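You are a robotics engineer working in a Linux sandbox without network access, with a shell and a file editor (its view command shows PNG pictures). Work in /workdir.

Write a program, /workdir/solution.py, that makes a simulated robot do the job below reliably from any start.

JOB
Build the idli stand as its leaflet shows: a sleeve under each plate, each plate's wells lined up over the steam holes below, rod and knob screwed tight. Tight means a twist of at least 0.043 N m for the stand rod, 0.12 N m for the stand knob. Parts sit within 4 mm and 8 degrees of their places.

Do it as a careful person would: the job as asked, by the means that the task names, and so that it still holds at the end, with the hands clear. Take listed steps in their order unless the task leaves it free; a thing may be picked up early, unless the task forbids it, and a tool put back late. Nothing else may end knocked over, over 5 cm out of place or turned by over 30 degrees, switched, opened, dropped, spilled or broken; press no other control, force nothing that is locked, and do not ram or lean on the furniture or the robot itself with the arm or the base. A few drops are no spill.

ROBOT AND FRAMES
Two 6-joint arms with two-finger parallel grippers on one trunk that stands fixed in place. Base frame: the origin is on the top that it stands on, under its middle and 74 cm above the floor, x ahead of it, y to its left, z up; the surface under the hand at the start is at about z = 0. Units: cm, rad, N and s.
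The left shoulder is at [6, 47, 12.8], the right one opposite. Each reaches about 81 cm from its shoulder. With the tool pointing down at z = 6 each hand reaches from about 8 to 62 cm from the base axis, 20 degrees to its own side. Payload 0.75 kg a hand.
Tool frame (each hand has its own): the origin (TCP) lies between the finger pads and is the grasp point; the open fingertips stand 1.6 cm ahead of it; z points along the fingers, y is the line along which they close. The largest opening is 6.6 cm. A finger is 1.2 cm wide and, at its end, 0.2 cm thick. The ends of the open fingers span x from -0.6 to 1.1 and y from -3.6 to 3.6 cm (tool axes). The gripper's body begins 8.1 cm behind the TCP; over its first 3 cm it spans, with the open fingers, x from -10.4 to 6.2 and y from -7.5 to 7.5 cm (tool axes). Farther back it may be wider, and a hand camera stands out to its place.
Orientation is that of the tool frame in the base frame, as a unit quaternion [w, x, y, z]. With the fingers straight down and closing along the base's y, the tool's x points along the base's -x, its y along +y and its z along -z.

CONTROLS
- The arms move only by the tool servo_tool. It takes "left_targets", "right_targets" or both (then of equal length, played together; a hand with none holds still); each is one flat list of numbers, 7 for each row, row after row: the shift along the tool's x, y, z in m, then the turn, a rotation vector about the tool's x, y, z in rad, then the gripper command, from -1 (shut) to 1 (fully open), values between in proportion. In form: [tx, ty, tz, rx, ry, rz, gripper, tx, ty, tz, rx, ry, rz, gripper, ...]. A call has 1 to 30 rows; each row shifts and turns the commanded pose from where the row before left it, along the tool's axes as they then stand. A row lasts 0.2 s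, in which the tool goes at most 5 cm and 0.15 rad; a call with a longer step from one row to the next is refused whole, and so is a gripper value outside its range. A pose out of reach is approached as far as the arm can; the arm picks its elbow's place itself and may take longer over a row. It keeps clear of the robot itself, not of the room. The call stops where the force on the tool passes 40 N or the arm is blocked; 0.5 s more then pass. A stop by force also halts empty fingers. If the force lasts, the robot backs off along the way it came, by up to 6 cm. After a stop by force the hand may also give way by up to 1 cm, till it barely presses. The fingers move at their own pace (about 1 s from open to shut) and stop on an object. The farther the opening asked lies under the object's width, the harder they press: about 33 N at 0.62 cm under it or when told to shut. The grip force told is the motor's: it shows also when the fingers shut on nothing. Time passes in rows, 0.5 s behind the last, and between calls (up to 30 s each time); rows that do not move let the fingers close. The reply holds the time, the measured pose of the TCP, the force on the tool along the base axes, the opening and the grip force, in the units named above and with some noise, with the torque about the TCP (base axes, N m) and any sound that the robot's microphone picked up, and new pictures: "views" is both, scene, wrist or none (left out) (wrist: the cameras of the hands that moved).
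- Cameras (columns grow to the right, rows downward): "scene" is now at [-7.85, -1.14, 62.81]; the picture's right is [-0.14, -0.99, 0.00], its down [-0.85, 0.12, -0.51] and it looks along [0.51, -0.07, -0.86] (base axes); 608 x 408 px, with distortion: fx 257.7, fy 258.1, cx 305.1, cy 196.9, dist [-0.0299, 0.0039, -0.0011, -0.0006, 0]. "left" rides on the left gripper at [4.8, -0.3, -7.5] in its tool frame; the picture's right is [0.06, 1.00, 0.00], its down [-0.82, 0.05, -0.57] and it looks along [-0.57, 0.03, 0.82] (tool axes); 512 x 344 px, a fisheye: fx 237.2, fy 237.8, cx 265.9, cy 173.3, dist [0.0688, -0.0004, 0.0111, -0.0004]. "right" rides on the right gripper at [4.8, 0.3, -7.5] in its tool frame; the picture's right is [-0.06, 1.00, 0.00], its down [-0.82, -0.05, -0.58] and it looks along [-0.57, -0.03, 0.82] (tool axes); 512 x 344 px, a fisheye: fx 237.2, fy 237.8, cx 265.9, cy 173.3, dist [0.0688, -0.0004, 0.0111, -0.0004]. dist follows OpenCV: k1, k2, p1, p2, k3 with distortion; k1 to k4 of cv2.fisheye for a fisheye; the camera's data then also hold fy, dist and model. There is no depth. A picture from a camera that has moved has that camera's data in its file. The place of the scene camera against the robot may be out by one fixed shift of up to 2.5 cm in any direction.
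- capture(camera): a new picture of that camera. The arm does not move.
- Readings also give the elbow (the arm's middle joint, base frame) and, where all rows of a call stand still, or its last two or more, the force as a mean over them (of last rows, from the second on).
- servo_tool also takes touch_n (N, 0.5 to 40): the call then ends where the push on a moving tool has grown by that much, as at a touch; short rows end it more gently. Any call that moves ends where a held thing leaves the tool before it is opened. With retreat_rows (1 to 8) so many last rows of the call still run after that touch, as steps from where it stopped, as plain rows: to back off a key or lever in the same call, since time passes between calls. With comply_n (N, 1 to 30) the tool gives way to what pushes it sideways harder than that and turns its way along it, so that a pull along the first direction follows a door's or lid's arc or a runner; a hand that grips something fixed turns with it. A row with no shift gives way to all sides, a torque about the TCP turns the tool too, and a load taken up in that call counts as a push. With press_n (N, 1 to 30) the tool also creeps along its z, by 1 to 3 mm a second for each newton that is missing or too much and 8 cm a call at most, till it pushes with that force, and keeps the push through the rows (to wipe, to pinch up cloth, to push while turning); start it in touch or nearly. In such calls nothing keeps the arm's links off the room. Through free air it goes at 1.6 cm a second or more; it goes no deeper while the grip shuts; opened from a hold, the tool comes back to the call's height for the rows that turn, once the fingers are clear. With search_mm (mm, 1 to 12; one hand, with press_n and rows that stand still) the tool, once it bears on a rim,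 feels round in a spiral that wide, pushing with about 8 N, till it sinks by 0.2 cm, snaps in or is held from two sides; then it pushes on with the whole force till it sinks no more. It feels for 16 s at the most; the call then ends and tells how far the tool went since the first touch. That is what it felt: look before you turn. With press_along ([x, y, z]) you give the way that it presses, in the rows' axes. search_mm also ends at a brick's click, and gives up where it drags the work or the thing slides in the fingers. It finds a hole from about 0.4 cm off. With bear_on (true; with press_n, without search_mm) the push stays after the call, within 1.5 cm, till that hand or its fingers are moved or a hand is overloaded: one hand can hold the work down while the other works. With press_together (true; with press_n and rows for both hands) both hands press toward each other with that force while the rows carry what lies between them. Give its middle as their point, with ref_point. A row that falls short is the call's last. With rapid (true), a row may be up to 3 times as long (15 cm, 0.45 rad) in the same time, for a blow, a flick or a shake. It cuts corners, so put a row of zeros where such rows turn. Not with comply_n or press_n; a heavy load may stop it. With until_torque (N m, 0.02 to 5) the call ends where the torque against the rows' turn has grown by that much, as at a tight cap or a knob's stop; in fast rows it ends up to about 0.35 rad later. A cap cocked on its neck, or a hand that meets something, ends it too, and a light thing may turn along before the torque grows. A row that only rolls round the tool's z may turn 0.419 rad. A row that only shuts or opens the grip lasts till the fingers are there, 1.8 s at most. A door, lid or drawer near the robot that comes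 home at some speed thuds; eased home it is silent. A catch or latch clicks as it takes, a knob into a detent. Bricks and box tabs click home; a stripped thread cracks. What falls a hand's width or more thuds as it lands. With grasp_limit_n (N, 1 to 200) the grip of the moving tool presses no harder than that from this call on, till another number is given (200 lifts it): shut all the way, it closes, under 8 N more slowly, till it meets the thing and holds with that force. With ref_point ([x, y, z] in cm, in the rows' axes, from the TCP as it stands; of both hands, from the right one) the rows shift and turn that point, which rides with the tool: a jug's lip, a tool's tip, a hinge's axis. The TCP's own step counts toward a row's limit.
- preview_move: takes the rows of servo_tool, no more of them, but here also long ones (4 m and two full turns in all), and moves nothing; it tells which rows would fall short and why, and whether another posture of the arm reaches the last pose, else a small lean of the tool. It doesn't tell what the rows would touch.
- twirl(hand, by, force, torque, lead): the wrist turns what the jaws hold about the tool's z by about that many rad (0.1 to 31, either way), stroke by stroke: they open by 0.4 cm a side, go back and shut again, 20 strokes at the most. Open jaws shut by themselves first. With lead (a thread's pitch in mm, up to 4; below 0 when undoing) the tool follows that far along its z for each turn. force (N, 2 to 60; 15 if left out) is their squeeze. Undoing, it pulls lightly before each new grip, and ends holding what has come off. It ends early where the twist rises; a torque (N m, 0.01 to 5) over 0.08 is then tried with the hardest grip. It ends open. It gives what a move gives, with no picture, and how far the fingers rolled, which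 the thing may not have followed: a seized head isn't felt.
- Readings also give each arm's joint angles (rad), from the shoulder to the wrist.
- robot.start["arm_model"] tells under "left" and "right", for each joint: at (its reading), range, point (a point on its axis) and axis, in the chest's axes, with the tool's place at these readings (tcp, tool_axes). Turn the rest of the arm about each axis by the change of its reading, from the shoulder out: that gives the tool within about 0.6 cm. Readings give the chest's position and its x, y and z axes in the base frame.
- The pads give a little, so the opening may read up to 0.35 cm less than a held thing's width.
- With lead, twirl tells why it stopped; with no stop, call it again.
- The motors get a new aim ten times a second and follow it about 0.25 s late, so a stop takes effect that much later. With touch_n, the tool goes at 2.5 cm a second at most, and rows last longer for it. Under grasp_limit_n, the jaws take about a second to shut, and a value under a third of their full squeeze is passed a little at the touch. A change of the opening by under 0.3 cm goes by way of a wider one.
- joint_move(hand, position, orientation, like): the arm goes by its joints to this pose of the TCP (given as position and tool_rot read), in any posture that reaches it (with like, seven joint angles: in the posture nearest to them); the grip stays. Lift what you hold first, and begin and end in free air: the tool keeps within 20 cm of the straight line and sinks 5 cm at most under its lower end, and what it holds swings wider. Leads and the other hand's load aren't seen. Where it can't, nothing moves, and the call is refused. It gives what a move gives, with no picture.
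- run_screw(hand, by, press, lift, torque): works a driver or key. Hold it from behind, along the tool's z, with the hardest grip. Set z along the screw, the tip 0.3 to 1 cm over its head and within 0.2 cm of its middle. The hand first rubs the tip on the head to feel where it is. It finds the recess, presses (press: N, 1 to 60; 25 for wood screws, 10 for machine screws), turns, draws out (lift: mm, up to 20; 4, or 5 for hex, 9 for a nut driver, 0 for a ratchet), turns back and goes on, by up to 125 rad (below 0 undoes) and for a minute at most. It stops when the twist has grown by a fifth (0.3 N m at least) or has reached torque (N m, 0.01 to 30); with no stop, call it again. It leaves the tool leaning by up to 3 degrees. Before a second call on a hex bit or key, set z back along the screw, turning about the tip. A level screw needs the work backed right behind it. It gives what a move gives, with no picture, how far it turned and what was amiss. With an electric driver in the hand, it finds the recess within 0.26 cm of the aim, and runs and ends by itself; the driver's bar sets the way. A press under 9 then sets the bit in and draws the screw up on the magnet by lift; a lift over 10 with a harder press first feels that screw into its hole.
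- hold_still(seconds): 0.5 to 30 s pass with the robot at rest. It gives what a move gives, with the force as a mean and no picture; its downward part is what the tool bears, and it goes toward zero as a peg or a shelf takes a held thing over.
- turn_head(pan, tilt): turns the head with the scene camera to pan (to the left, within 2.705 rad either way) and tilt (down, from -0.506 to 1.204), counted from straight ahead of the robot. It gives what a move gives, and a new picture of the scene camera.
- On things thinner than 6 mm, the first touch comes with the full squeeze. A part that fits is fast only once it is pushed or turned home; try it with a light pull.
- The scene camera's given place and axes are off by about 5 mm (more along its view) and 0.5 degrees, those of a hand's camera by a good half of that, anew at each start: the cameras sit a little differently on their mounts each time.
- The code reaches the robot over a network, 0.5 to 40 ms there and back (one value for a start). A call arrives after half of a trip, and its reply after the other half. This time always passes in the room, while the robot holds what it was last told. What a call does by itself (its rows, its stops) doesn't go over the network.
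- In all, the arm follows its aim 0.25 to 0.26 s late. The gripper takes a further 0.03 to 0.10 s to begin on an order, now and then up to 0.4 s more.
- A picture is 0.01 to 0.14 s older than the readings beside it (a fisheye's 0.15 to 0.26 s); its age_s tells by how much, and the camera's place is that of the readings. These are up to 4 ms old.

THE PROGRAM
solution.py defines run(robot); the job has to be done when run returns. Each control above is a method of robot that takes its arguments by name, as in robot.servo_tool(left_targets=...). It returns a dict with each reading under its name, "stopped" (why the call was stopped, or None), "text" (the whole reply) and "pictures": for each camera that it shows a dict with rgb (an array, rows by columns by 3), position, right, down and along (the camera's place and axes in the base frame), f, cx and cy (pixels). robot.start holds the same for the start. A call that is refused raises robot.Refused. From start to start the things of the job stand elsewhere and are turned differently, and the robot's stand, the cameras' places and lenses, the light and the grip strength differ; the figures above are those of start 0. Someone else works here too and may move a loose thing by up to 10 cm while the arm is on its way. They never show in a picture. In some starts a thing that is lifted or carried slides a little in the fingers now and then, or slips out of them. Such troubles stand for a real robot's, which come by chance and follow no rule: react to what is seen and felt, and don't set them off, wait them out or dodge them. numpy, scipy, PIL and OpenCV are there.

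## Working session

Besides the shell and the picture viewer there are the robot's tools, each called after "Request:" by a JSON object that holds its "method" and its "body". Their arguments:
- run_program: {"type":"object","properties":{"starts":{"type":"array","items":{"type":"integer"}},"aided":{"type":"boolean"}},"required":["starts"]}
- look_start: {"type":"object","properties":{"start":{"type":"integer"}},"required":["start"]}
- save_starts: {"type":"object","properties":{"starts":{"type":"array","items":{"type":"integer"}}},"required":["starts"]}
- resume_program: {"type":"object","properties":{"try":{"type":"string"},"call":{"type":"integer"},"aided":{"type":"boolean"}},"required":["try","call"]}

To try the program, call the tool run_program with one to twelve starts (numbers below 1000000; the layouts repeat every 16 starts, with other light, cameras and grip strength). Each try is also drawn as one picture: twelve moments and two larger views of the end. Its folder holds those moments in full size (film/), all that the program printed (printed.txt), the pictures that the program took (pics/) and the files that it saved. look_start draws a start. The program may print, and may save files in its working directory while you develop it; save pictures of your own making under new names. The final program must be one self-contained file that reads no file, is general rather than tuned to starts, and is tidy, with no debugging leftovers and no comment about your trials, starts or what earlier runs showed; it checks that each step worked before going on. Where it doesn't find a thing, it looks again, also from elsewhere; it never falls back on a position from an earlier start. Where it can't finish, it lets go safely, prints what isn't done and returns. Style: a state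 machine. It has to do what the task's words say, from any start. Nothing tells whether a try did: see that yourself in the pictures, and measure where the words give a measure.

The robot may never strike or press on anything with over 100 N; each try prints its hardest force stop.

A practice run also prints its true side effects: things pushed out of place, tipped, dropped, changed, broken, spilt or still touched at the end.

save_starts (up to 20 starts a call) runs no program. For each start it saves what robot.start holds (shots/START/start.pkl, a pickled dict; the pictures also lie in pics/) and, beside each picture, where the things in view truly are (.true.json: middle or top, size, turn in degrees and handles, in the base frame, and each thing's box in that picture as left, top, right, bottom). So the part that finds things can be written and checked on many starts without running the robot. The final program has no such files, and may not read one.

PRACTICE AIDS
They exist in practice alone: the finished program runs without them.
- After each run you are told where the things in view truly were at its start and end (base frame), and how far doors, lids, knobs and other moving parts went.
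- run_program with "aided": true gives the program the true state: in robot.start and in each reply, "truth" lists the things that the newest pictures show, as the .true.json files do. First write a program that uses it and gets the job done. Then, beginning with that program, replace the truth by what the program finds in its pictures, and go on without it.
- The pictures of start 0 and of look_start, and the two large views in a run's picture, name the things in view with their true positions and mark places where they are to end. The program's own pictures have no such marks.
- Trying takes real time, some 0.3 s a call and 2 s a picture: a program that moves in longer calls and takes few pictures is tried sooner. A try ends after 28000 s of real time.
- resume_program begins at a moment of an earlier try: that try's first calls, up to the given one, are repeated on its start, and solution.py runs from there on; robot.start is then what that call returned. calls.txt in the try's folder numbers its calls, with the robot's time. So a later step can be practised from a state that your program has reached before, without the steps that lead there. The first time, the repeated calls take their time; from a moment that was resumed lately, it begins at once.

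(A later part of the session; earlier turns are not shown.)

```bash
cd /workdir; cat src/55_room.py src/60_arm.py
```

```text
# ------------------------------------------------------------------------------ keeping clear
# Arms and what they carry are taken as balls: middle (3) and radius.

FINGER_BALLS = [(0.5, 0.1, 1.15, 0.6), (0.4, 0.3, 0.1, 0.9), (0.35, 0.6, -1.5, 1.4),
                (0.3, 1.0, -3.5, 2.0), (0.3, 1.9, -6.2, 2.9)]
PALM_BALLS = ([(x, y, -9.35, 2.2) for x in (-1.3, 1.3) for y in (-6, -3, 0, 3, 6)]
              + [(4.5, 0, -8.7, 2.6), (-5, 0, -12, 3.0), (-7.2, 0, -12, 3.0), (-9.4, 0, -12, 3.2)]
              + [(0, 0, z, 3.8) for z in (-13, -17, -20.5)])
PART_BALLS = {
    "sleeve": [(0, 0, z, 1.25) for z in (0.8, 2.0)],
    "knob": [(0, 0, 0.7, 0.9), (0, 0, 2.3, 1.6)],
    "rod": [(0, 0, z, 0.8) for z in np.linspace(0.7, ROD_LENGTH - 0.7, 15)],
    "plate": [(*radius * level(angle)[:2], 1.2, 1.5) for radius, count in ((5.7, 18), (3, 8), (0, 1))
              for angle in np.arange(count) * 2 * np.pi / count],
    "foot": [(*5 * level(angle)[:2], 0.6, 0.95) for angle in np.arange(20) * np.pi / 10],
}
LEVERS = np.array([50, 50, 40, 20, 22, 12])      # about how far a turn of each joint moves the hand


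def hand_balls(opening, load=None):
    """The balls of a hand and its load in the tool's frame, those that may touch the table first."""
    balls = [(x, side * (opening / 2 + y), z, r) for x, y, z, r in FINGER_BALLS for side in (-1, 1)]
    if load:
        balls = [(*carry(load.pose, ball[:3]), ball[3]) for ball in PART_BALLS[load.kind]] + balls
    return np.array(balls + PALM_BALLS)


def arm_balls(model, joints, balls):
    """The middles and radii of a hand's balls and of those of its forearm, in the base frame."""
    elbow, wrist, tool, _ = chain(joints + model.error(joints))
    forearm = elbow[..., None, :] + np.linspace(0, 0.85, 6)[:, None] * (wrist - elbow)[..., None, :]
    return (carry(model.base, np.concatenate([carry(tool, balls[:, :3]), forearm], -2)),
            np.r_[balls[:, 3], 5, [3.6] * 5])


def sweep(start, end):
    return norm((end - start) * LEVERS, axis=-1)


def strain(joints):
    """Grows toward the ends of the joints' ranges."""
    share = (2 * joints - JOINT_LOW - JOINT_HIGH) / (JOINT_HIGH - JOINT_LOW)
    return 2 * (share ** 6).sum(-1) + 0.15 * joints[..., 3] ** 2


class Room(Solids):
    """What one arm, with its fingers so far open and a load posed in its tool's frame, must
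    keep clear of: the things, the other arm and the table."""

    def __init__(self, arm, things, opening, load=None):
        super().__init__(things)
        self.model, self.balls, self.start = arm.model, hand_balls(opening, load), arm.joints
        self.low = len(self.balls) - len(PALM_BALLS) - 4
        other = arm.other
        self.other = arm_balls(other.model, other.joints, hand_balls(other.opening, other.load))

    def beside(self, points):
        """How far points are from the other arm."""
        return (cdist(points.reshape(-1, 3), self.other[0]) - self.other[1]).min(1).reshape(points.shape[:-1])

    def clearance(self, joints, floor=None):
        """The least gap in each posture.  Unless a floor is given, fingers and load may go
        down to the table."""
        middles, radii = arm_balls(self.model, joints, self.balls)
        over = middles[..., 2] - (floor or 0)
        if floor is None:
            over[..., :self.low] += 3
        return (np.min([self.gaps(middles), over, self.beside(middles) - 1], 0) - radii).min(-1)

    def cost(self, tools, least=0.5):
        """How awkward each tool pose is; infinite if it is out of reach or too close to something."""
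        joints = self.model.joints_for(tools)
        cost, reached = np.full(joints.shape[:-1], np.inf), within_range(joints)
        if reached.any():
            gap = self.clearance(joints[reached])
            cost[reached] = np.where(gap > least, strain(joints[reached]) + 3 * np.exp(least - gap), np.inf)
        return cost

    def detour(self, tools):
        """A cost for how far the arm has to go to each pose."""
        return 0.02 * np.nan_to_num(sweep(self.start, self.model.joints_for(tools)))

    def sees(self, tools, points, size):
        """From which tool poses the camera shows all these points of a thing of this size."""
        eye = self.model.mount[:3, 3]
        rays = carry(inverse(tools), points) - eye
        reach, rays = norm(rays, axis=-1, keepdims=True), unit(rays)
        local = rays @ self.model.mount[:3, :3]
        framed = (local[..., 2] > 0.64) & (abs(local[..., 1]) < 0.56)
        middles, radii = self.balls[:-len(PALM_BALLS), :3] - eye, self.balls[:-len(PALM_BALLS), 3]
        nearest = np.clip(rays @ middles.T, 0, reach)[..., None] * rays[..., None, :]
        shown = (framed & (norm(nearest - middles, axis=-1) > radii).all(-1)).all(-1)
        eyes = carry(tools[shown], eye)
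        lines = np.linspace(points[0] + size * unit(eyes - points[0]), eyes, 24)
        shown[shown] = np.minimum(self.gaps(lines), self.beside(lines)).min(0) > 0.2 if len(eyes) else False
        return shown

    def route(self, goal, margin):
        """Postures that lead to a goal with a margin, which may shrink toward the ends."""
        start, floor = self.start, KNOB_HEIGHT
        ends = np.array([start, goal])
        tight = self.clearance(ends, floor)

        def is_free(postures):
            eased = tight[:, None] - 0.15 + 0.12 * np.maximum(sweep(ends[:, None], postures) - 4, 0)
            return self.clearance(postures, floor) >= np.minimum(margin, eased.min(0))

        tools, chance = self.model.tool(ends), np.random.default_rng(0)
        asides = [self.model.joints_for(move) for by in (4, 8, 14)
                  for move in (raised(tools, by), tools @ pose(-by * Z))]
        for spread, margin in ((0.25, margin), (0.45, margin), (0.7, margin), (0.4, margin / 2)):
            shares = np.clip(chance.uniform(-0.2, 1.2, (160, 1)), 0, 1)
            nodes = np.vstack(asides + [start + shares * (goal - start) + chance.normal(0, spread, (160, 6))])
            nodes = nodes[within_range(nodes)]
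            nodes = np.vstack([ends, nodes[is_free(nodes)]])
            lengths, checked = sweep(nodes[:, None], nodes) + 12, set()
            for _ in range(250):
                before = dijkstra(lengths, indices=1, return_predecessors=True)[1]
                way = [0]
                while before[way[-1]] >= 0:
                    way.append(before[way[-1]])
                if len(way) == 1:
                    break
                for i, j in zip(way, way[1:]):
                    if (i, j) not in checked and not is_free(
                            np.linspace(nodes[i], nodes[j], int(lengths[i, j] / 1.5))).all():
                        lengths[i, j] = lengths[j, i] = 0
                        break
                    checked.add((i, j))
                else:
                    return nodes[way[1:]]
        raise Trouble("there is no free way")


# --------------------------------------------------------------------------------------- arms

class Rig:
    """The robot with its latest readings."""

    def __init__(self, robot):
        self.robot, self.reading = robot, robot.start
        self.calibration = Calibration()
        self.arms = [Arm(self, side) for side in SHOULDER]

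    def call(self, control, **arguments):
        try:
            reply = getattr(self.robot, control)(**arguments)
        except self.robot.Refused as refusal:
            raise Trouble(f"{control} was refused: {refusal}") from refusal
        if "left_position" in reply:
            self.reading = reply
        return reply

    def scene_view(self):
        view = View(self.call("capture", camera="scene")["pictures"]["scene"])
        view.pose = self.calibration.scene_pose(view.told)
        return view


class Arm:
    """Moves one arm.  A path is a list of joint readings that the arm is to pass."""

    PLAY, PLAY_PER_TORQUE = np.array([3, 2, 2, 3, 4, 3]) * 1e-3, 2.2e-3

    def __init__(self, rig, side):
        self.rig, self.side = rig, side
        self.aim = self.told            # the commanded pose, seen from the shoulder
        self.bias = np.zeros(6)         # lead of the command over a joint that friction does not hold
        self.span = FULL_OPENING        # the commanded opening
        self.load = None                # what the fingers hold, posed in the tool's frame
        self.parted = 0 * Z             # where the last load was when it left them

    def read(self, name):
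        return self.rig.reading[f"{self.side}_{name}"]

    @property
    def other(self):
        return next(arm for arm in self.rig.arms if arm is not self)

    @property
    def told(self):
        return pose(self.read("position") - SHOULDER[self.side],
                    Rotation.from_quat(np.roll(self.read("tool_rot"), -1)).as_matrix())

    @property
    def joints(self):
        return solve_chain(self.told)

    @property
    def model(self):
        return self.rig.calibration.models[self.side]

    @property
    def tool(self):
        return self.model.tool(self.joints)

    @property
    def opening(self):
        return self.read("grip_width")

    def unload(self):
        if self.load:
            self.parted, self.load = carry(self.tool, self.load.place), None

    def run_rows(self, steps, **options):
        """Runs nudges of the commanded pose, one to a row; tells whether the torque stopped them."""
        grip = np.full((len(steps), 1), 2 * self.span / FULL_OPENING - 1)
        rows = np.hstack([steps[:, 3:] / 100, steps[:, :3], grip])
        for first in range(0, len(rows), 30):
            targets = {f"{self.side}_targets": rows[first:first + 30].ravel().tolist()}
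            reply = self.rig.call("servo_tool", **targets, **options)
            stop = reply["stopped"] or next((key for key in reply if "out of reach" in key), None)
            if stop:
                self.aim, self.bias = self.told, np.zeros(6)
                if "until_torque" in options and "torque" in stop:
                    return True
                if "left the tool" in stop:
                    self.unload()
                raise Trouble(f"the {self.side} arm stopped: {stop}")
            for step in steps[first:first + 30]:
                self.aim = self.aim @ nudge(step)
        return False

    def view(self, exact):
        """Takes a picture with the arm's camera; for an exact one the arm first comes to rest."""
        if exact:
            self.run_rows(np.zeros((1, 6)), views="wrist")
        reply = self.rig.reading if exact else self.rig.call("capture", camera=self.side)
        view = View(reply["pictures"][self.side])
        view.arm, view.joints = self.side, self.joints
        view.pose = self.model.camera(view.joints)
        for hull in finger_hulls(self.opening):
            view.cover(carry(inverse(self.model.mount), hull))
        return view

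    def set_opening(self, span, force=200, then=np.zeros((0, 6))):
        self.span = span
        self.run_rows(np.vstack([np.zeros(6), then]), grasp_limit_n=force)

    def rest(self):
        """Takes the lead off the command, so that no other joint creeps while the wrist rolls."""
        self.run_rows(np.array(split(nudge_of(inverse(self.aim) @ chain(self.joints + self.bias)[2]))))

    def follow(self, path, speed, free=True):
        """Runs along a path at so many cm a second and eases into its end.  Friction makes each
        joint trail its command, so the command leads by as much; moves in free air teach the rest."""
        path = np.vstack([self.joints, path])
        fine = np.vstack([np.linspace(a, b, 12, endpoint=False) for a, b in zip(path, path[1:])] + [path[-1]])
        tools = chain(fine)[2]
        steps = nudge_of(inverse(tools[:-1]) @ tools[1:])
        cost = np.max([norm(steps[:, 3:], axis=1) / (0.2 * speed), abs(np.diff(fine, axis=0)).max(1) / 0.2,
                       norm(steps[:, :3], axis=1) / min(0.13, 0.012 * speed)], 0)
        spent = np.r_[0, np.cumsum(cost + 1e-9)]
        pace = np.ones(int(spent[-1] + 2.1))
        pace[-2:] = 0.65, 0.25
        marks = np.r_[0, np.cumsum(pace) / pace.sum() * spent[-1]]
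        rows = np.stack([np.interp(marks, spent, column) for column in fine.T], 1)
        lead = np.sign(np.diff(rows, axis=0)) * (self.PLAY + self.PLAY_PER_TORQUE * abs(weight_on(rows[1:])))
        moving, commanded = np.ptp(rows, axis=0) > 0.0005, solve_chain(self.aim)
        aims = chain(np.where(moving | np.isnan(commanded), rows[1:] + self.bias + lead, commanded))[2]
        steps = nudge_of(inverse(np.concatenate([[self.aim], aims[:-1]])) @ aims)
        self.run_rows(np.vstack([split(step) for step in steps]))
        if free:
            self.bias = self.bias + 0.6 * np.clip(path[-1] - self.joints, -0.02, 0.02) * moving

    def slide(self, goal, speed=8.0, free=True):
        """Goes along a straight line to a true pose."""
        start = self.tool
        way = turn_of(goal[:3, :3] @ start[:3, :3].T)
        count = int(max(norm(goal[:3, 3] - start[:3, 3]) / 1.5, norm(way) / 0.1)) + 1
        share = np.linspace(0, 1, count + 1)[1:, None]
        path = self.model.joints_for(pose(start[:3, 3] + share * (goal[:3, 3] - start[:3, 3]),
                                          turn(share * way) @ start[:3, :3]))
        if np.isnan(path).any():
            raise Trouble("a pose is out of reach")
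        self.follow(path, speed, free)

    def leaning(self, tool, height):
        """The pose so much higher, with the wrist leaned in by as little as keeps it within reach."""
        axis = unit(np.cross(tool[:3, 3] - SHOULDER[self.side], Z))
        tools = turned(raised(tool, height), tool[:3, 3] + height * Z, np.outer(np.arange(0, 15, 0.25) * DEG, axis))
        return tools[within_range(self.model.joints_for(tools)).argmax()]

    def home_in(self, goal, point, tolerance, heights=(1.1, 0), over=raised):
        """Comes down over a pose in short steps, and again while a point of the tool ends beside its place."""
        for _ in range(4):
            for height in heights:
                self.slide(over(goal, height), 6)
            if apart(carry(self.tool, point), carry(goal, point)) < tolerance:
                return
            heights, tolerance = (2.3, 1.0, 0), 1.25 * tolerance

    def travel(self, goal, things, margin=2.5):
        """Goes round the things to a true pose."""
        joints = self.model.joints_for(goal)
        if np.isnan(joints).any():
            raise Trouble("a pose is out of reach")
        if sweep(self.joints, joints) > 1:
            room = Room(self, things, max(self.span, self.opening), self.load)
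            for posture in room.route(joints, margin):
                self.follow([posture], 23)


def rolling(angle, advance=0.0, rate=0.41):
    """Nudges that turn the tool about its z, by so many rad a row."""
    count = int(abs(angle) / rate) + 1
    return np.tile(np.r_[0, 0, angle, 0, 0, advance] / count, (count, 1))


def split(step):
    """A nudge as so many equal ones as the robot's limits for a row call for."""
    parts = int(max(norm(step[:3]) / 0.145, norm(step[3:]) / 4.8)) + 1
    return [np.r_[step[:3], turn(-step[:3] * part / parts) @ step[3:]] / parts for part in range(parts)]
```

```bash
cd /workdir; cat src/80_job.py
```

```text
# -------------------------------------------------------------------------- the state machine

PATIENCE = 9                 # troubles with one part before the job is given up
KNOB_GRIP = 3.3              # height on the knob of the tool that turns it
GIVE = 0.18                  # share of a push on the rod by which the fingers give way


class Job:
    """Each state is a method that does one step, checks it and returns the next state."""

    def __init__(self, robot):
        self.rig, self.bench = Rig(robot), Bench()
        self.hands = [Hand(arm, self.bench) for arm in self.rig.arms]
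        self.hand = self.hands[0]       # the hand at work
        self.part = self.grip = None    # what it is to take, and how
        self.aside = None               # where it is to put that down, if it cannot fit it from that grip
        self.taken = False              # whether a part has been lifted and not been seen at rest since
        self.before = None              # the picture of the table before that
        self.seat = self.fall = None    # where its load is to go, and from how high
        self.top = None                 # the top of the rod as that hand has measured it
        self.calibrated = False
        self.over_rod = False           # whether the load would go on the rod if it fell
        self.twist = 0.0                # by how much the plates below the top one are turned off their places
        self.heights = {}               # of rod and knob before they were turned
        self.tight = set()
        self.misses = 0                 # tries to fit the present part
        self.troubles = Counter()       # by the number of parts on the stand

    @property
    def helper(self):
        return next(hand for hand in self.hands if hand is not self.hand)

    @property
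    def wanted(self):
        """The kind of part that goes on next."""
        return ORDER[len(self.bench.stack)]

    def run(self, state):
        while state:
            try:
                state = state()
            except (Trouble, ValueError) as trouble:     # the latter comes from a fit that degenerates
                print(f"{state.__name__}: {trouble}")
                state = self.recover if self.is_patient() else self.give_up

    def is_patient(self):
        """Counts a trouble and tells whether to go on."""
        self.troubles[len(self.bench.stack)] += 1
        return self.troubles[len(self.bench.stack)] < PATIENCE

    # Getting to know the robot and the table.

    def clear_view(self):
        """Measures the fingers in their cameras and swings both arms up and aside."""
        for arm in self.rig.arms:
            self.rig.calibration.add_fingers(arm.side, find_fingers(self.rig.robot.start["pictures"][arm.side], arm))
            waist = arm.joints[0]
            drawn_in = placed(pointing(0, [0])[0], 0 * Z, (SHOULDER[arm.side] + 25 * level(waist)) * (1, 1, 0) + 29 * Z)
            arm.follow(arm.model.joints_for(np.array([drawn_in, PARKING[arm.side]])), 23)
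        return self.map_table

    def map_table(self):
        self.rig.call("turn_head", pan=0.0, tilt=1.0)
        calibration, view = self.rig.calibration, self.rig.scene_view()
        for fit in find_plates(view, (-5, 70, -75, 65), rough=True):
            calibration.add_plate(fit, 5)
        if len(calibration.marks) < 3:
            raise Trouble("too few plates are in sight")
        calibration.solve()
        view.pose = calibration.scene_pose(view.told)
        self.bench.frame(view)
        self.bench.survey(view)
        return self.calibrate

    def calibrate(self):
        """Each arm looks at the plates on its side in six postures."""
        calibration = self.rig.calibration
        postures = [(-50, 10, 20), (40, 25, 28), (50, 0, 20), (-40, 20, 28), (-30, 25, 21), (60, 5, 25)]
        for hand in self.hands:
            shoulder = SHOULDER[hand.arm.side]
            plates = sorted(calibration.marks, key=lambda mark: apart(mark, shoulder))[:3]
            for index, (aside, tilt, distance) in enumerate(postures):
                point = np.array([*plates[index // 2][:2], PLATE_FLOOR])
                tools, cost = vantages(hand.arm, self.bench.things, point[None], distance, [tilt], 8, least=4)
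                cost += 8 * abs(wrap(heading(tools[:, :3, 1]) - heading(point - shoulder) - (90 + aside) * DEG))
                if np.isfinite(cost).any():
                    hand.go(tools[cost.argmin()], margin=5)
                    view = hand.look(exact=True)
                    for fit in find_plates(view, around(view.eye, 35), rough=True):
                        calibration.add_plate(fit, 7)
                    misses = calibration.solve()
            hand.park()
        if np.median(misses) > 5:
            raise Trouble("the pictures of the plates do not agree")
        self.bench.loose, self.bench.leaflet, self.calibrated = [], None, True
        return self.survey

    def survey(self):
        for hand in (self.hand, self.helper):
            hand.park()
        if not self.calibrated:
            return self.map_table
        view = self.rig.scene_view()
        self.bench.frame(view)
        self.bench.survey(view)
        if not self.taken:
            self.before = view.smooth.astype(np.uint8)
        return self.choose

    def choose(self):
        """Settles on the next step."""
        stack, load = self.bench.stack, self.hand.arm.load
        if load and (self.aside is not None or self.misses > 4):
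            return self.put_down
        if load:
            return self.bring_rod if load.kind == "rod" else self.aim
        if self.taken:
            return self.retrace
        if stack and "rod" not in self.tight:
            return self.hold_foot
        if len(stack) == len(ORDER):
            return self.finish if "knob" in self.tight else self.screw_knob
        return self.plan if self.bench.foot and self.candidates() else self.search

    def candidates(self):
        return [part for part in self.bench.loose if part.kind == self.wanted and part.failures < 5]

    # Parts that are lost, or that do not rest in the usual way.

    def views_of(self, place, distance):
        """Pictures of a place from new sides, by the nearer hand first."""
        for hand in sorted(self.hands, key=lambda hand: apart(place, SHOULDER[hand.arm.side])):
            if hand is not self.hand:
                self.hand.park()
                self.hand = hand
            yield from hand.views_of(place[None], distance, (15, 0, 30, 45), 3)

    def examine(self, guess, reach=2.5):
        """Looks closely, from two sides, for a part near a guess; returns it if it is the wanted kind."""
        views = list(itertools.islice(self.views_of(guess.middle, 16 if guess.small else 21), 2))
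        part = find_fallen(views, guess, reach, self.bench.supports(below=guess.middle[2]))
        is_wanted = part and part.kind == self.wanted
        if is_wanted and self.bench.stack and norm(part.place - self.seats()[0][0, :3, 3]) < 1:
            self.bench.stack.append(part)
        elif part:
            self.bench.enter(part)
        return part if is_wanted else None

    def look_closer(self):
        if not self.examine(self.part):
            self.part.failures += 3
        return self.survey

    def retrace(self):
        """Looks for a part that has fallen where the picture of the table has changed.  The rod
        falls on its tip and topples away from there, unless it drops into the foot or the holder."""
        bench, parted, self.taken = self.bench, self.hand.arm.parted, False
        view = self.rig.scene_view().without(bench.fittings + [bench.leaflet] * bool(bench.leaflet))
        guesses = newcomers(view, self.before, bench.area, bench.supports(), self.wanted)
        part = next(filter(None, map(self.examine, guesses)), None)
        if self.wanted == "rod" and not part:
            rod = Thing("rod", self.seats()[0][0])
            bench.stack += [rod] * bool(self.hand.find_seated(rod))
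            bench.rod_in_holder = not bench.stack
        elif self.wanted == "rod" and (part.middle - parted)[:2] @ part.pose[:2, 2] < 0:
            part.pose = part.pose @ end_over_end(ROD_LENGTH)
        return self.survey

    def search(self):
        """Looks whether the part has been taken for another kind or lies in a dish, and then goes over
        the table with the cameras of the hands, outward from where the last part was."""
        bench, kind = self.bench, self.wanted
        bench.loose = [part for part in bench.loose if part.kind != kind]
        small = bench.foot and kind in TUMBLES
        dishes = (bench.plates[-1:] or [bench.foot]) + [part for part in bench.loose if part.kind == "plate"]
        if small and (any(self.examine(part) for part in list(bench.loose) if part.small)
                      or any(self.examine(Thing(kind, raised(dish.pose, 1)), 5.6) for dish in dishes)):
            return self.survey
        near, far, right, left = bench.area
        spots = [np.array([x, y, 1.0]) for x in np.linspace(near + 10, far - 10, 4)
                 for y in np.linspace(right + 10, left - 10, 6)]
        for spot in sorted(spots, key=lambda spot: apart(spot, self.hand.arm.parted)):
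            for view in itertools.islice(self.views_of(spot, 26), 1):
                area = bench.on_table(around(spot, 18))
                if small:
                    clear = view.without([thing for thing in bench.besides(bench.holder) if not thing.small])
                    guesses = [Thing(kind, standing(*place[:2])) for place in grey_spots(clear, area, 1.4, 2.0, 0.25)]
                else:
                    bench.take_in(view, area)
                    guesses = [Thing(kind, at) for at in plate_spots(view, area, 1.0) if kind == "plate"]
                if bench.foot and self.candidates() or any(map(self.examine, guesses[:3])):
                    return self.survey
        self.troubles[len(bench.stack)] += PATIENCE // 2
        raise Trouble(f"no {kind if bench.foot else 'foot'} is to be found")

    # Taking a part.

    def seats(self):
        """The poses in which the next part may come to rest, and the height at which it enters."""
        bench = self.bench
        kind, yaws = self.wanted, AZIMUTHS
        if kind == "plate" and bench.plates:
            yaws = heading(bench.plates[-1].pose[:, 0]) - self.twist + WELL_STEP * (np.arange(3) + 0.5)
        entry = BOSS_TOP if kind == "rod" else bench.rod_top[2] - HANDLING[kind].mouth
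        return standing(*bench.foot.place[:2], SEATS[len(bench.stack)], yaws), entry

    def reluctance(self, part):
        """Parts that are in the way, or soon will be, go first, and then those that need a special grip."""
        distance = apart(part.middle, self.bench.foot.place)
        urgent = part.small and distance < 13 or part.askew or part.middle[2] - part.depth > BOARD[2] + 0.3
        return 0.12 * distance + 4 * part.failures - 5 * part.lying - 20 * urgent

    def best_fit(self, part, things):
        """The hand and the grip with which a part is best taken and then fitted, if there are any."""
        options, others = [], [thing for thing in things if thing is not part]
        for hand in self.hands:
            tools, cost = grip_costs(hand.arm, part, others)
            holds = ways_up(part, inverse(tools) @ part.pose)
            fitting, _ = fit_costs(hand.arm, part.kind, holds.reshape(-1, 4, 4), *self.seats(), others)
            cost = cost + fitting.min(1).reshape(holds.shape[:2]).min(0)
            options += [(price, (hand, tool, None)) for price, tool in zip(cost, tools) if np.isfinite(price)]
        return min(options, key=lambda option: option[0], default=(0, None))[1]

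    def best_detour(self, part, things):
        """A hand, a grip and a place to put a part down, from which it can be fitted."""
        others = [thing for thing in things if thing is not part]
        options = [(price, hand, tool) for hand in self.hands if part.small or part.lying
                   for tool, price in zip(*grip_costs(hand.arm, part, others, any_way=True))]
        for _, hand, tool in sorted(options, key=lambda option: option[0])[:6]:
            for rest in free_rests(hand.arm, part, tool, others):
                if self.best_fit(Thing(part.kind, rest), others):
                    return hand, tool, rest
        return None

    def plan(self):
        """Chooses the next part, the arm and the grip."""
        tries = [(self.reluctance(part) + extra, part, way) for part in self.candidates()
                 for extra, way in ((0, self.best_fit), (14, self.best_detour))]
        for _, part, way in sorted(tries, key=lambda entry: entry[0]):
            self.part, in_holder = part, part.kind == "rod" and not part.lying
            if not part.examined and not in_holder and (part.lying or part.failures or way == self.best_detour):
                return self.look_closer
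            choice = way(part, self.bench.things)
            if choice:
                self.hand, self.grip, self.aside = choice
                return self.pick
        raise Trouble(f"no {self.wanted} can be taken and fitted")

    def pick(self):
        hand, part = self.hand, self.part
        part.failures, part.examined = part.failures + 1, False
        hold = hand.take_hold(part, self.grip)
        self.bench.loose.remove(part)
        self.bench.rod_in_holder &= part.kind != "rod"
        hand.arm.load, self.misses, self.taken = Thing(part.kind, hold), 0, True
        hand.draw(7 * Z)
        hand.look()
        slid = part.place[2] + 7 - hand.held.place[2]
        if slid > 1.5:
            hand.draw(slid * Z)
        return self.choose

    def put_down(self):
        """Sets the load down on the place chosen for it, or else where it was taken."""
        hand, part = self.hand, self.part
        if self.aside is not None:
            part.pose = self.aside
        goal = part.pose @ inverse(hand.arm.load.pose)
        hand.go(raised(goal, 7))
        hand.arm.home_in(raised(goal, 4), hand.arm.load.place, 0.1)
        hand.arm.slide(raised(goal, 0.1), 4, free=False)
        self.bench.loose.append(part)
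        self.bench.rod_in_holder |= part.kind == "rod" and not part.lying
        self.taken = False
        hand.let_go(part.kind)
        if self.aside is None:
            raise Trouble(f"the {part.kind} was put back to be taken anew")
        return self.look_closer

    def choose_seat(self):
        """Settles how the load is to go on; returns the tool's pose as it enters."""
        arm, (seats, entry) = self.hand.arm, self.seats()
        holds = ways_up(self.part, arm.load.pose)
        cost, falls = fit_costs(arm, arm.load.kind, holds, seats, entry, self.bench.things)
        way, spin = cheapest(list(np.ndindex(cost.shape)), cost, f"fit the {arm.load.kind}")
        arm.load.pose, self.part.pose = holds[way], ways_up(self.part, self.part.pose)[way]
        self.seat, self.fall = seats[spin], falls[way, spin]
        return raised(self.seat, entry - self.seat[2, 3]) @ inverse(arm.load.pose)

    # The rod.

    def tip_at(self, height, aside=0 * Z):
        """The tool's pose when the tip of the rod is so high over the hole of the foot, and so far beside it."""
        tip = self.bench.foot.place + (BOSS_TOP + height) * Z + aside
        return pose(tip, self.seat[:3, :3]) @ inverse(self.hand.arm.load.pose)

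    def off_hole(self):
        """The tool's pose from which its camera shows the hole of the foot beside the tip of the rod."""
        return self.tip_at(0) @ pose((0.4, 1.5, -4.5))

    def peck(self, aside, push):
        """Lowers the tip of the rod on the foot, aiming so far below its top; returns how deep it gets.
        An arm that meets resistance yields outward and swings the rod in the fingers: that is undone."""
        hand, arm = self.hand, self.hand.arm
        arm.home_in(self.tip_at(0.5, aside), arm.load.place, 0.08, (2.2, 1, 0))
        arm.slide(self.tip_at(-push, aside), 3, free=False)
        back = self.bench.foot.place + BOSS_TOP * Z + aside - hand.held.place
        if norm(back[:2]) > 0.3:
            arm.slide(self.tip_at(-push, aside + back * (1, 1, 0)), 3, free=False)
        return back[2] - GIVE * push

    def bring_rod(self):
        """Holds the rod over the foot and feels, beside the hole, how high the foot is for this arm."""
        self.misses += 1
        self.choose_seat()
        self.hand.go(self.off_hole())
        if not self.hand.find_hole():
            foot, depth = self.bench.foot, self.peck(0.7 * self.hand.arm.tool[:3, 1], 0.6)
            foot.pose[2, 3] = np.clip(foot.place[2] - depth, -0.4, 0.4)
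        return self.insert_rod

    def insert_rod(self):
        """Tries the hole at several spots, first a little beyond where the camera sees it, since glare
        shortens the dark tip.  The rod is in when it sinks well, or when the foot comes up with it."""
        hand, arm = self.hand, self.hand.arm
        across = arm.tool[:3, 1]
        for beyond, beside in ((0.1, 0), (0.1, 0), (0.22, 0), (0, 0), (0.1, 0.14), (0.1, -0.14)):
            hand.draw(2 * Z)
            arm.slide(self.off_hole())
            caught = hand.find_hole()
            if self.peck(beyond * np.cross(across, Z) + beside * across, 0.85) > 0.35 or caught:
                arm.slide(raised(arm.tool, 0.05), 3, free=False)
                self.top, self.bench.foot.pose[2, 3] = self.bench.foot.place, 0
                return self.release
        raise Trouble("the rod does not go into the foot")

    def hold_foot(self):
        """One hand holds the foot, and draws it a little way if the other cannot stand upright over it."""
        bench, foot, options = self.bench, self.bench.foot, []
        shifts = np.vstack([0 * Z] + [length * level(AZIMUTHS) for length in (1.5, 2.5, 3.3, 4, 6, 9, 12)])
        small = np.array([part.middle for part in bench.loose if part.small] + [-99 * X])
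        crowding = np.maximum(12 - cdist(foot.place + shifts, small).min(1), 0)
        lengths, others = norm(shifts, axis=1), [thing for thing in bench.things if thing not in (foot, *bench.stack)]
        for hand in self.hands:
            room = Room(hand.arm, others, FULL_OPENING)
            clear = room.gaps(foot.place + np.linspace(0.3 * shifts, shifts, 8)).min(0) > FOOT_RADIUS + 0.4
            farther = norm((foot.place + shifts - SHOULDER[hand.arm.other.side])[:, :2], axis=1)
            cost = (room.cost(hand.upright_over(foot.place + shifts + 27 * Z)) + np.clip(farther - 59, 0, 6)
                    + 0.4 * lengths + 10 * (lengths > 4.2) + 0.3 * crowding)
            cost = np.where(clear | (lengths == 0), cost, np.inf)
            options += [(price, hand, shift) for price, shift in zip(cost, shifts)]
        _, self.hand, shift = cheapest(options, [option[0] for option in options], "turn the rod")
        helper, turning = self.helper, Thing("turning hand", shifted(foot.pose, shift))
        tools, cost = grip_costs(helper.arm, foot, bench.things)
        cost += Room(helper.arm, others + [turning], 2).cost(shifted(tools, shift), 0.3)
        helper.take_hold(foot, cheapest(tools, cost, "hold the foot"))
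        if shift.any():
            helper.arm.slide(shifted(helper.arm.tool, shift), 4, free=False)
        bench.move_stand(foot.place + shift)
        helper.inspect(foot, near=False)
        bench.move_stand(foot.place)
        foot.pose = standing(*foot.place[:2])
        return self.screw_rod

    def screw_rod(self):
        """Runs the rod in with a light grip, and then turns it with the hardest till the fingers slip.
        If they end narrower than the rod, they had it by their edge, and it is all done again."""
        hand = self.hand
        hand.arm.span = HANDLING["rod"].opening
        top = hand.find_rod_top(hand.upright_over(self.bench.rod_top + 4 * Z))
        highest = hand.upright_over(top * (1, 1, 0) + (SEATS[-1] + KNOB_GRIP) * Z)
        if not within_range(hand.arm.model.joints_for(highest)):
            raise Trouble("the stand is still too far off to turn its knob")
        to_go, place = top[2] - self.heights.setdefault("rod", top[2]) + SCREWED_IN, top - 2.0 * Z
        hand.straddle(place)
        hand.run_in("rod", place, min(to_go, SCREWED_IN), 15)
        hand.tighten("rod", place, 0.055, 0.15)
        hand.arm.run_rows(rolling(0.9, rate=0.1))
        by_edge = hand.arm.opening < HANDLING["rod"].width - 0.08
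        hand.leave_screw("rod")
        self.bench.stack[0].pose[2, 3] = SEATS[0] - SCREWED_IN
        self.misses += 1
        if by_edge and self.misses < 6:
            return self.screw_rod
        self.helper.let_go("foot")
        return self.check_rod

    def check_rod(self):
        """A rod that is tight has sunk by the length of its thread."""
        top = self.hand.find_rod_top(self.hand.upright_over(self.bench.rod_top + 4 * Z))
        if self.heights["rod"] - top[2] < SCREWED_IN / 2:
            raise Trouble("the rod has not sunk")
        self.tight.add("rod")
        return self.survey

    # Sleeves, plates and knob.

    def aim(self):
        self.misses += 1
        self.top = self.hand.find_rod_top(raised(self.choose_seat(), 3.5))
        self.seat = shifted(self.seat, self.top - self.bench.rod_top)
        self.seat[:2, 3] = self.top[:2]
        return self.thread

    def tool_at(self, depth):
        """The tool's pose when the rod's top is so far inside the hole of the load."""
        load = self.hand.arm.load
        return pose(self.top - (HANDLING[load.kind].mouth + depth) * Z, self.seat[:3, :3]) @ inverse(load.pose)

    def entry(self):
        """Where the top of the rod is, seen from the mouth of the load's hole."""
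        load = self.hand.held
        return self.top - carry(load.pose, HANDLING[load.kind].mouth * Z)

    def is_on_rod(self):
        """Looks whether the load has gone on.  The knob goes only a little way, so it is measured
        against the top plate."""
        hand, view = self.hand, self.hand.look()
        if hand.arm.load.kind == "knob":
            gap = SEATS[-1] - SEATS[-2]
            fit = hand.match_below(view, self.bench.plates[-1], gap)
            if fit.quality > 0.5:
                return hand.held.place[2] - fit.pose[2, 3] < gap + 0.3
        return self.entry()[2] > HANDLING[hand.arm.load.kind].entered

    def thread(self):
        """Brings the hole of the load over the top of the rod and on to it.  If two pushes seem to
        fail, a light pull shows whether it has caught after all."""
        hand, arm = self.hand, self.hand.arm
        way = HANDLING[arm.load.kind]
        hand.go(self.tool_at(-3))
        self.over_rod = True
        for heights in ((1.1, 0), (2.3, 1, 0), (2.3, 1, 0)):
            arm.home_in(self.tool_at(-0.5), carry(arm.load.pose, way.mouth * Z), 0.12, heights)
            hand.look()
            if norm(self.entry()[:2]) < 0.17:
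                break
        for push in (0.9, 1.4, -1.2):
            arm.slide(self.tool_at(push), 3, free=False)
            if self.is_on_rod():
                return self.lower
        hand.draw(2 * Z)
        self.over_rod = False
        return self.choose

    def lower(self):
        arm = self.hand.arm
        goal = raised(self.seat, self.fall) @ inverse(arm.load.pose)
        start = (arm.tool - goal)[2, 3]
        for height, speed in ((start - 1.5, 3), (1.2, 7), (0, 4), (0, 3)):
            if 0 <= height < (arm.tool - goal)[2, 3] - 0.25:
                arm.slide(raised(goal, height), speed, free=False)
        return self.release

    def release(self):
        kind, stack = self.wanted, self.bench.stack
        stack.append(Thing(kind, standing(*self.top[:2], SEATS[len(stack)], heading(self.seat[:, 0]))))
        self.over_rod = False
        self.hand.let_go(kind)
        return self.check

    def check(self):
        """Looks whether the part sits in its place."""
        bench, part = self.bench, self.bench.stack[-1]
        self.hand.arm.span = FULL_OPENING
        fit = self.hand.find_seated(part)
        if not fit:
            bench.stack.pop()
            raise Trouble(f"the {part.kind} is not on the stand")
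        self.taken = False
        if part.kind == "plate":
            part.pose = standing(*part.place, heading(fit.pose[:, 0]))
            if len(bench.plates) > 1:
                error = wrap(heading(part.pose[:, 0]) - heading(bench.plates[-2].pose[:, 0]) - WELL_STEP / 2, WELL_STEP)
                if max(abs(error), abs(self.twist + error)) > 4.5 * DEG:
                    return self.turn_plate
                self.twist += error
        return self.survey

    def turn_plate(self):
        """Takes the top plate by its rim once more and sets it down as it should be turned."""
        bench, hand, plate = self.bench, self.hand, self.bench.stack[-1]
        if not self.is_patient():
            raise Trouble("a plate does not line up")
        tools, cost = grip_costs(hand.arm, plate, bench.things)
        hold = hand.take_hold(plate, cheapest(tools, cost, "turn the plate"))
        self.top[:2] = plate.place[:2]
        bench.stack.pop()
        hand.arm.load, self.over_rod = Thing("plate", hold), True
        hand.look()
        seats, _ = self.seats()
        self.seat = seats[abs(wrap(heading(seats[:, :, 0]) - heading(hand.held.pose[:, 0]))).argmin()]
        self.seat[:3, 3] = hand.held.place
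        hand.arm.slide(raised(self.seat, 0.6) @ inverse(hand.arm.load.pose), 4, free=False)
        hand.look()
        return self.lower

    def screw_knob(self):
        bench, knob = self.bench, self.bench.stack[-1]
        others = [thing for thing in bench.things if thing not in (knob, bench.stack[0])]
        tools = [hand.arm.leaning(hand.upright_over(knob.place), KNOB_GRIP) for hand in self.hands]
        costs = [Room(arm, others, FULL_OPENING).cost(tool) + apart(knob.place, SHOULDER[arm.side])
                 for arm, tool in zip(self.rig.arms, tools)]
        hand = self.hand = cheapest(self.hands, costs, "turn the knob")
        hand.arm.span = HANDLING["knob"].opening
        place = hand.find_knob(knob)
        to_go = place[2] - self.heights.setdefault("knob", place[2]) + SCREWED_IN
        place = place + KNOB_GRIP * Z
        hand.straddle(place)
        hand.run_in("knob", place, min(to_go, SCREWED_IN), 8)
        hand.tighten("knob", place, 0.18, 0.08)
        hand.leave_screw("knob")
        knob.pose[2, 3] = SEATS[-1] - SCREWED_IN
        return self.check_knob

    def check_knob(self):
        if self.heights["knob"] - self.hand.find_knob(self.bench.stack[-1])[2] < SCREWED_IN / 2:
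            raise Trouble("the knob has not sunk")
        self.tight.add("knob")
        return self.survey

    # The ends.

    def recover(self):
        """Frees the hands after a trouble."""
        arm = self.hand.arm
        with contextlib.suppress(Trouble):
            self.hand.look()
        if self.over_rod and (not arm.load or self.entry()[2] > HANDLING[arm.load.kind].entered):
            return self.release
        self.over_rod = False
        for hand in (self.hand, self.helper):
            hand.back_away()
        return self.survey

    def finish(self):
        print("The idli stand is built.")

    def give_up(self):
        steps = [self.put_down] * bool(self.hand.arm.load)
        for step in steps + [move for hand in self.hands for move in (hand.back_away, hand.park)]:
            with contextlib.suppress(Trouble):
                step()
        left = [f"fit the {kind}" for kind in ORDER[len(self.bench.stack):]]
        left += [f"tighten the {kind}" for kind in ("rod", "knob") if kind not in self.tight]
        print("Not done:", ", ".join(left))


def run(robot):
    job = Job(robot)
    job.run(job.clear_view)
```

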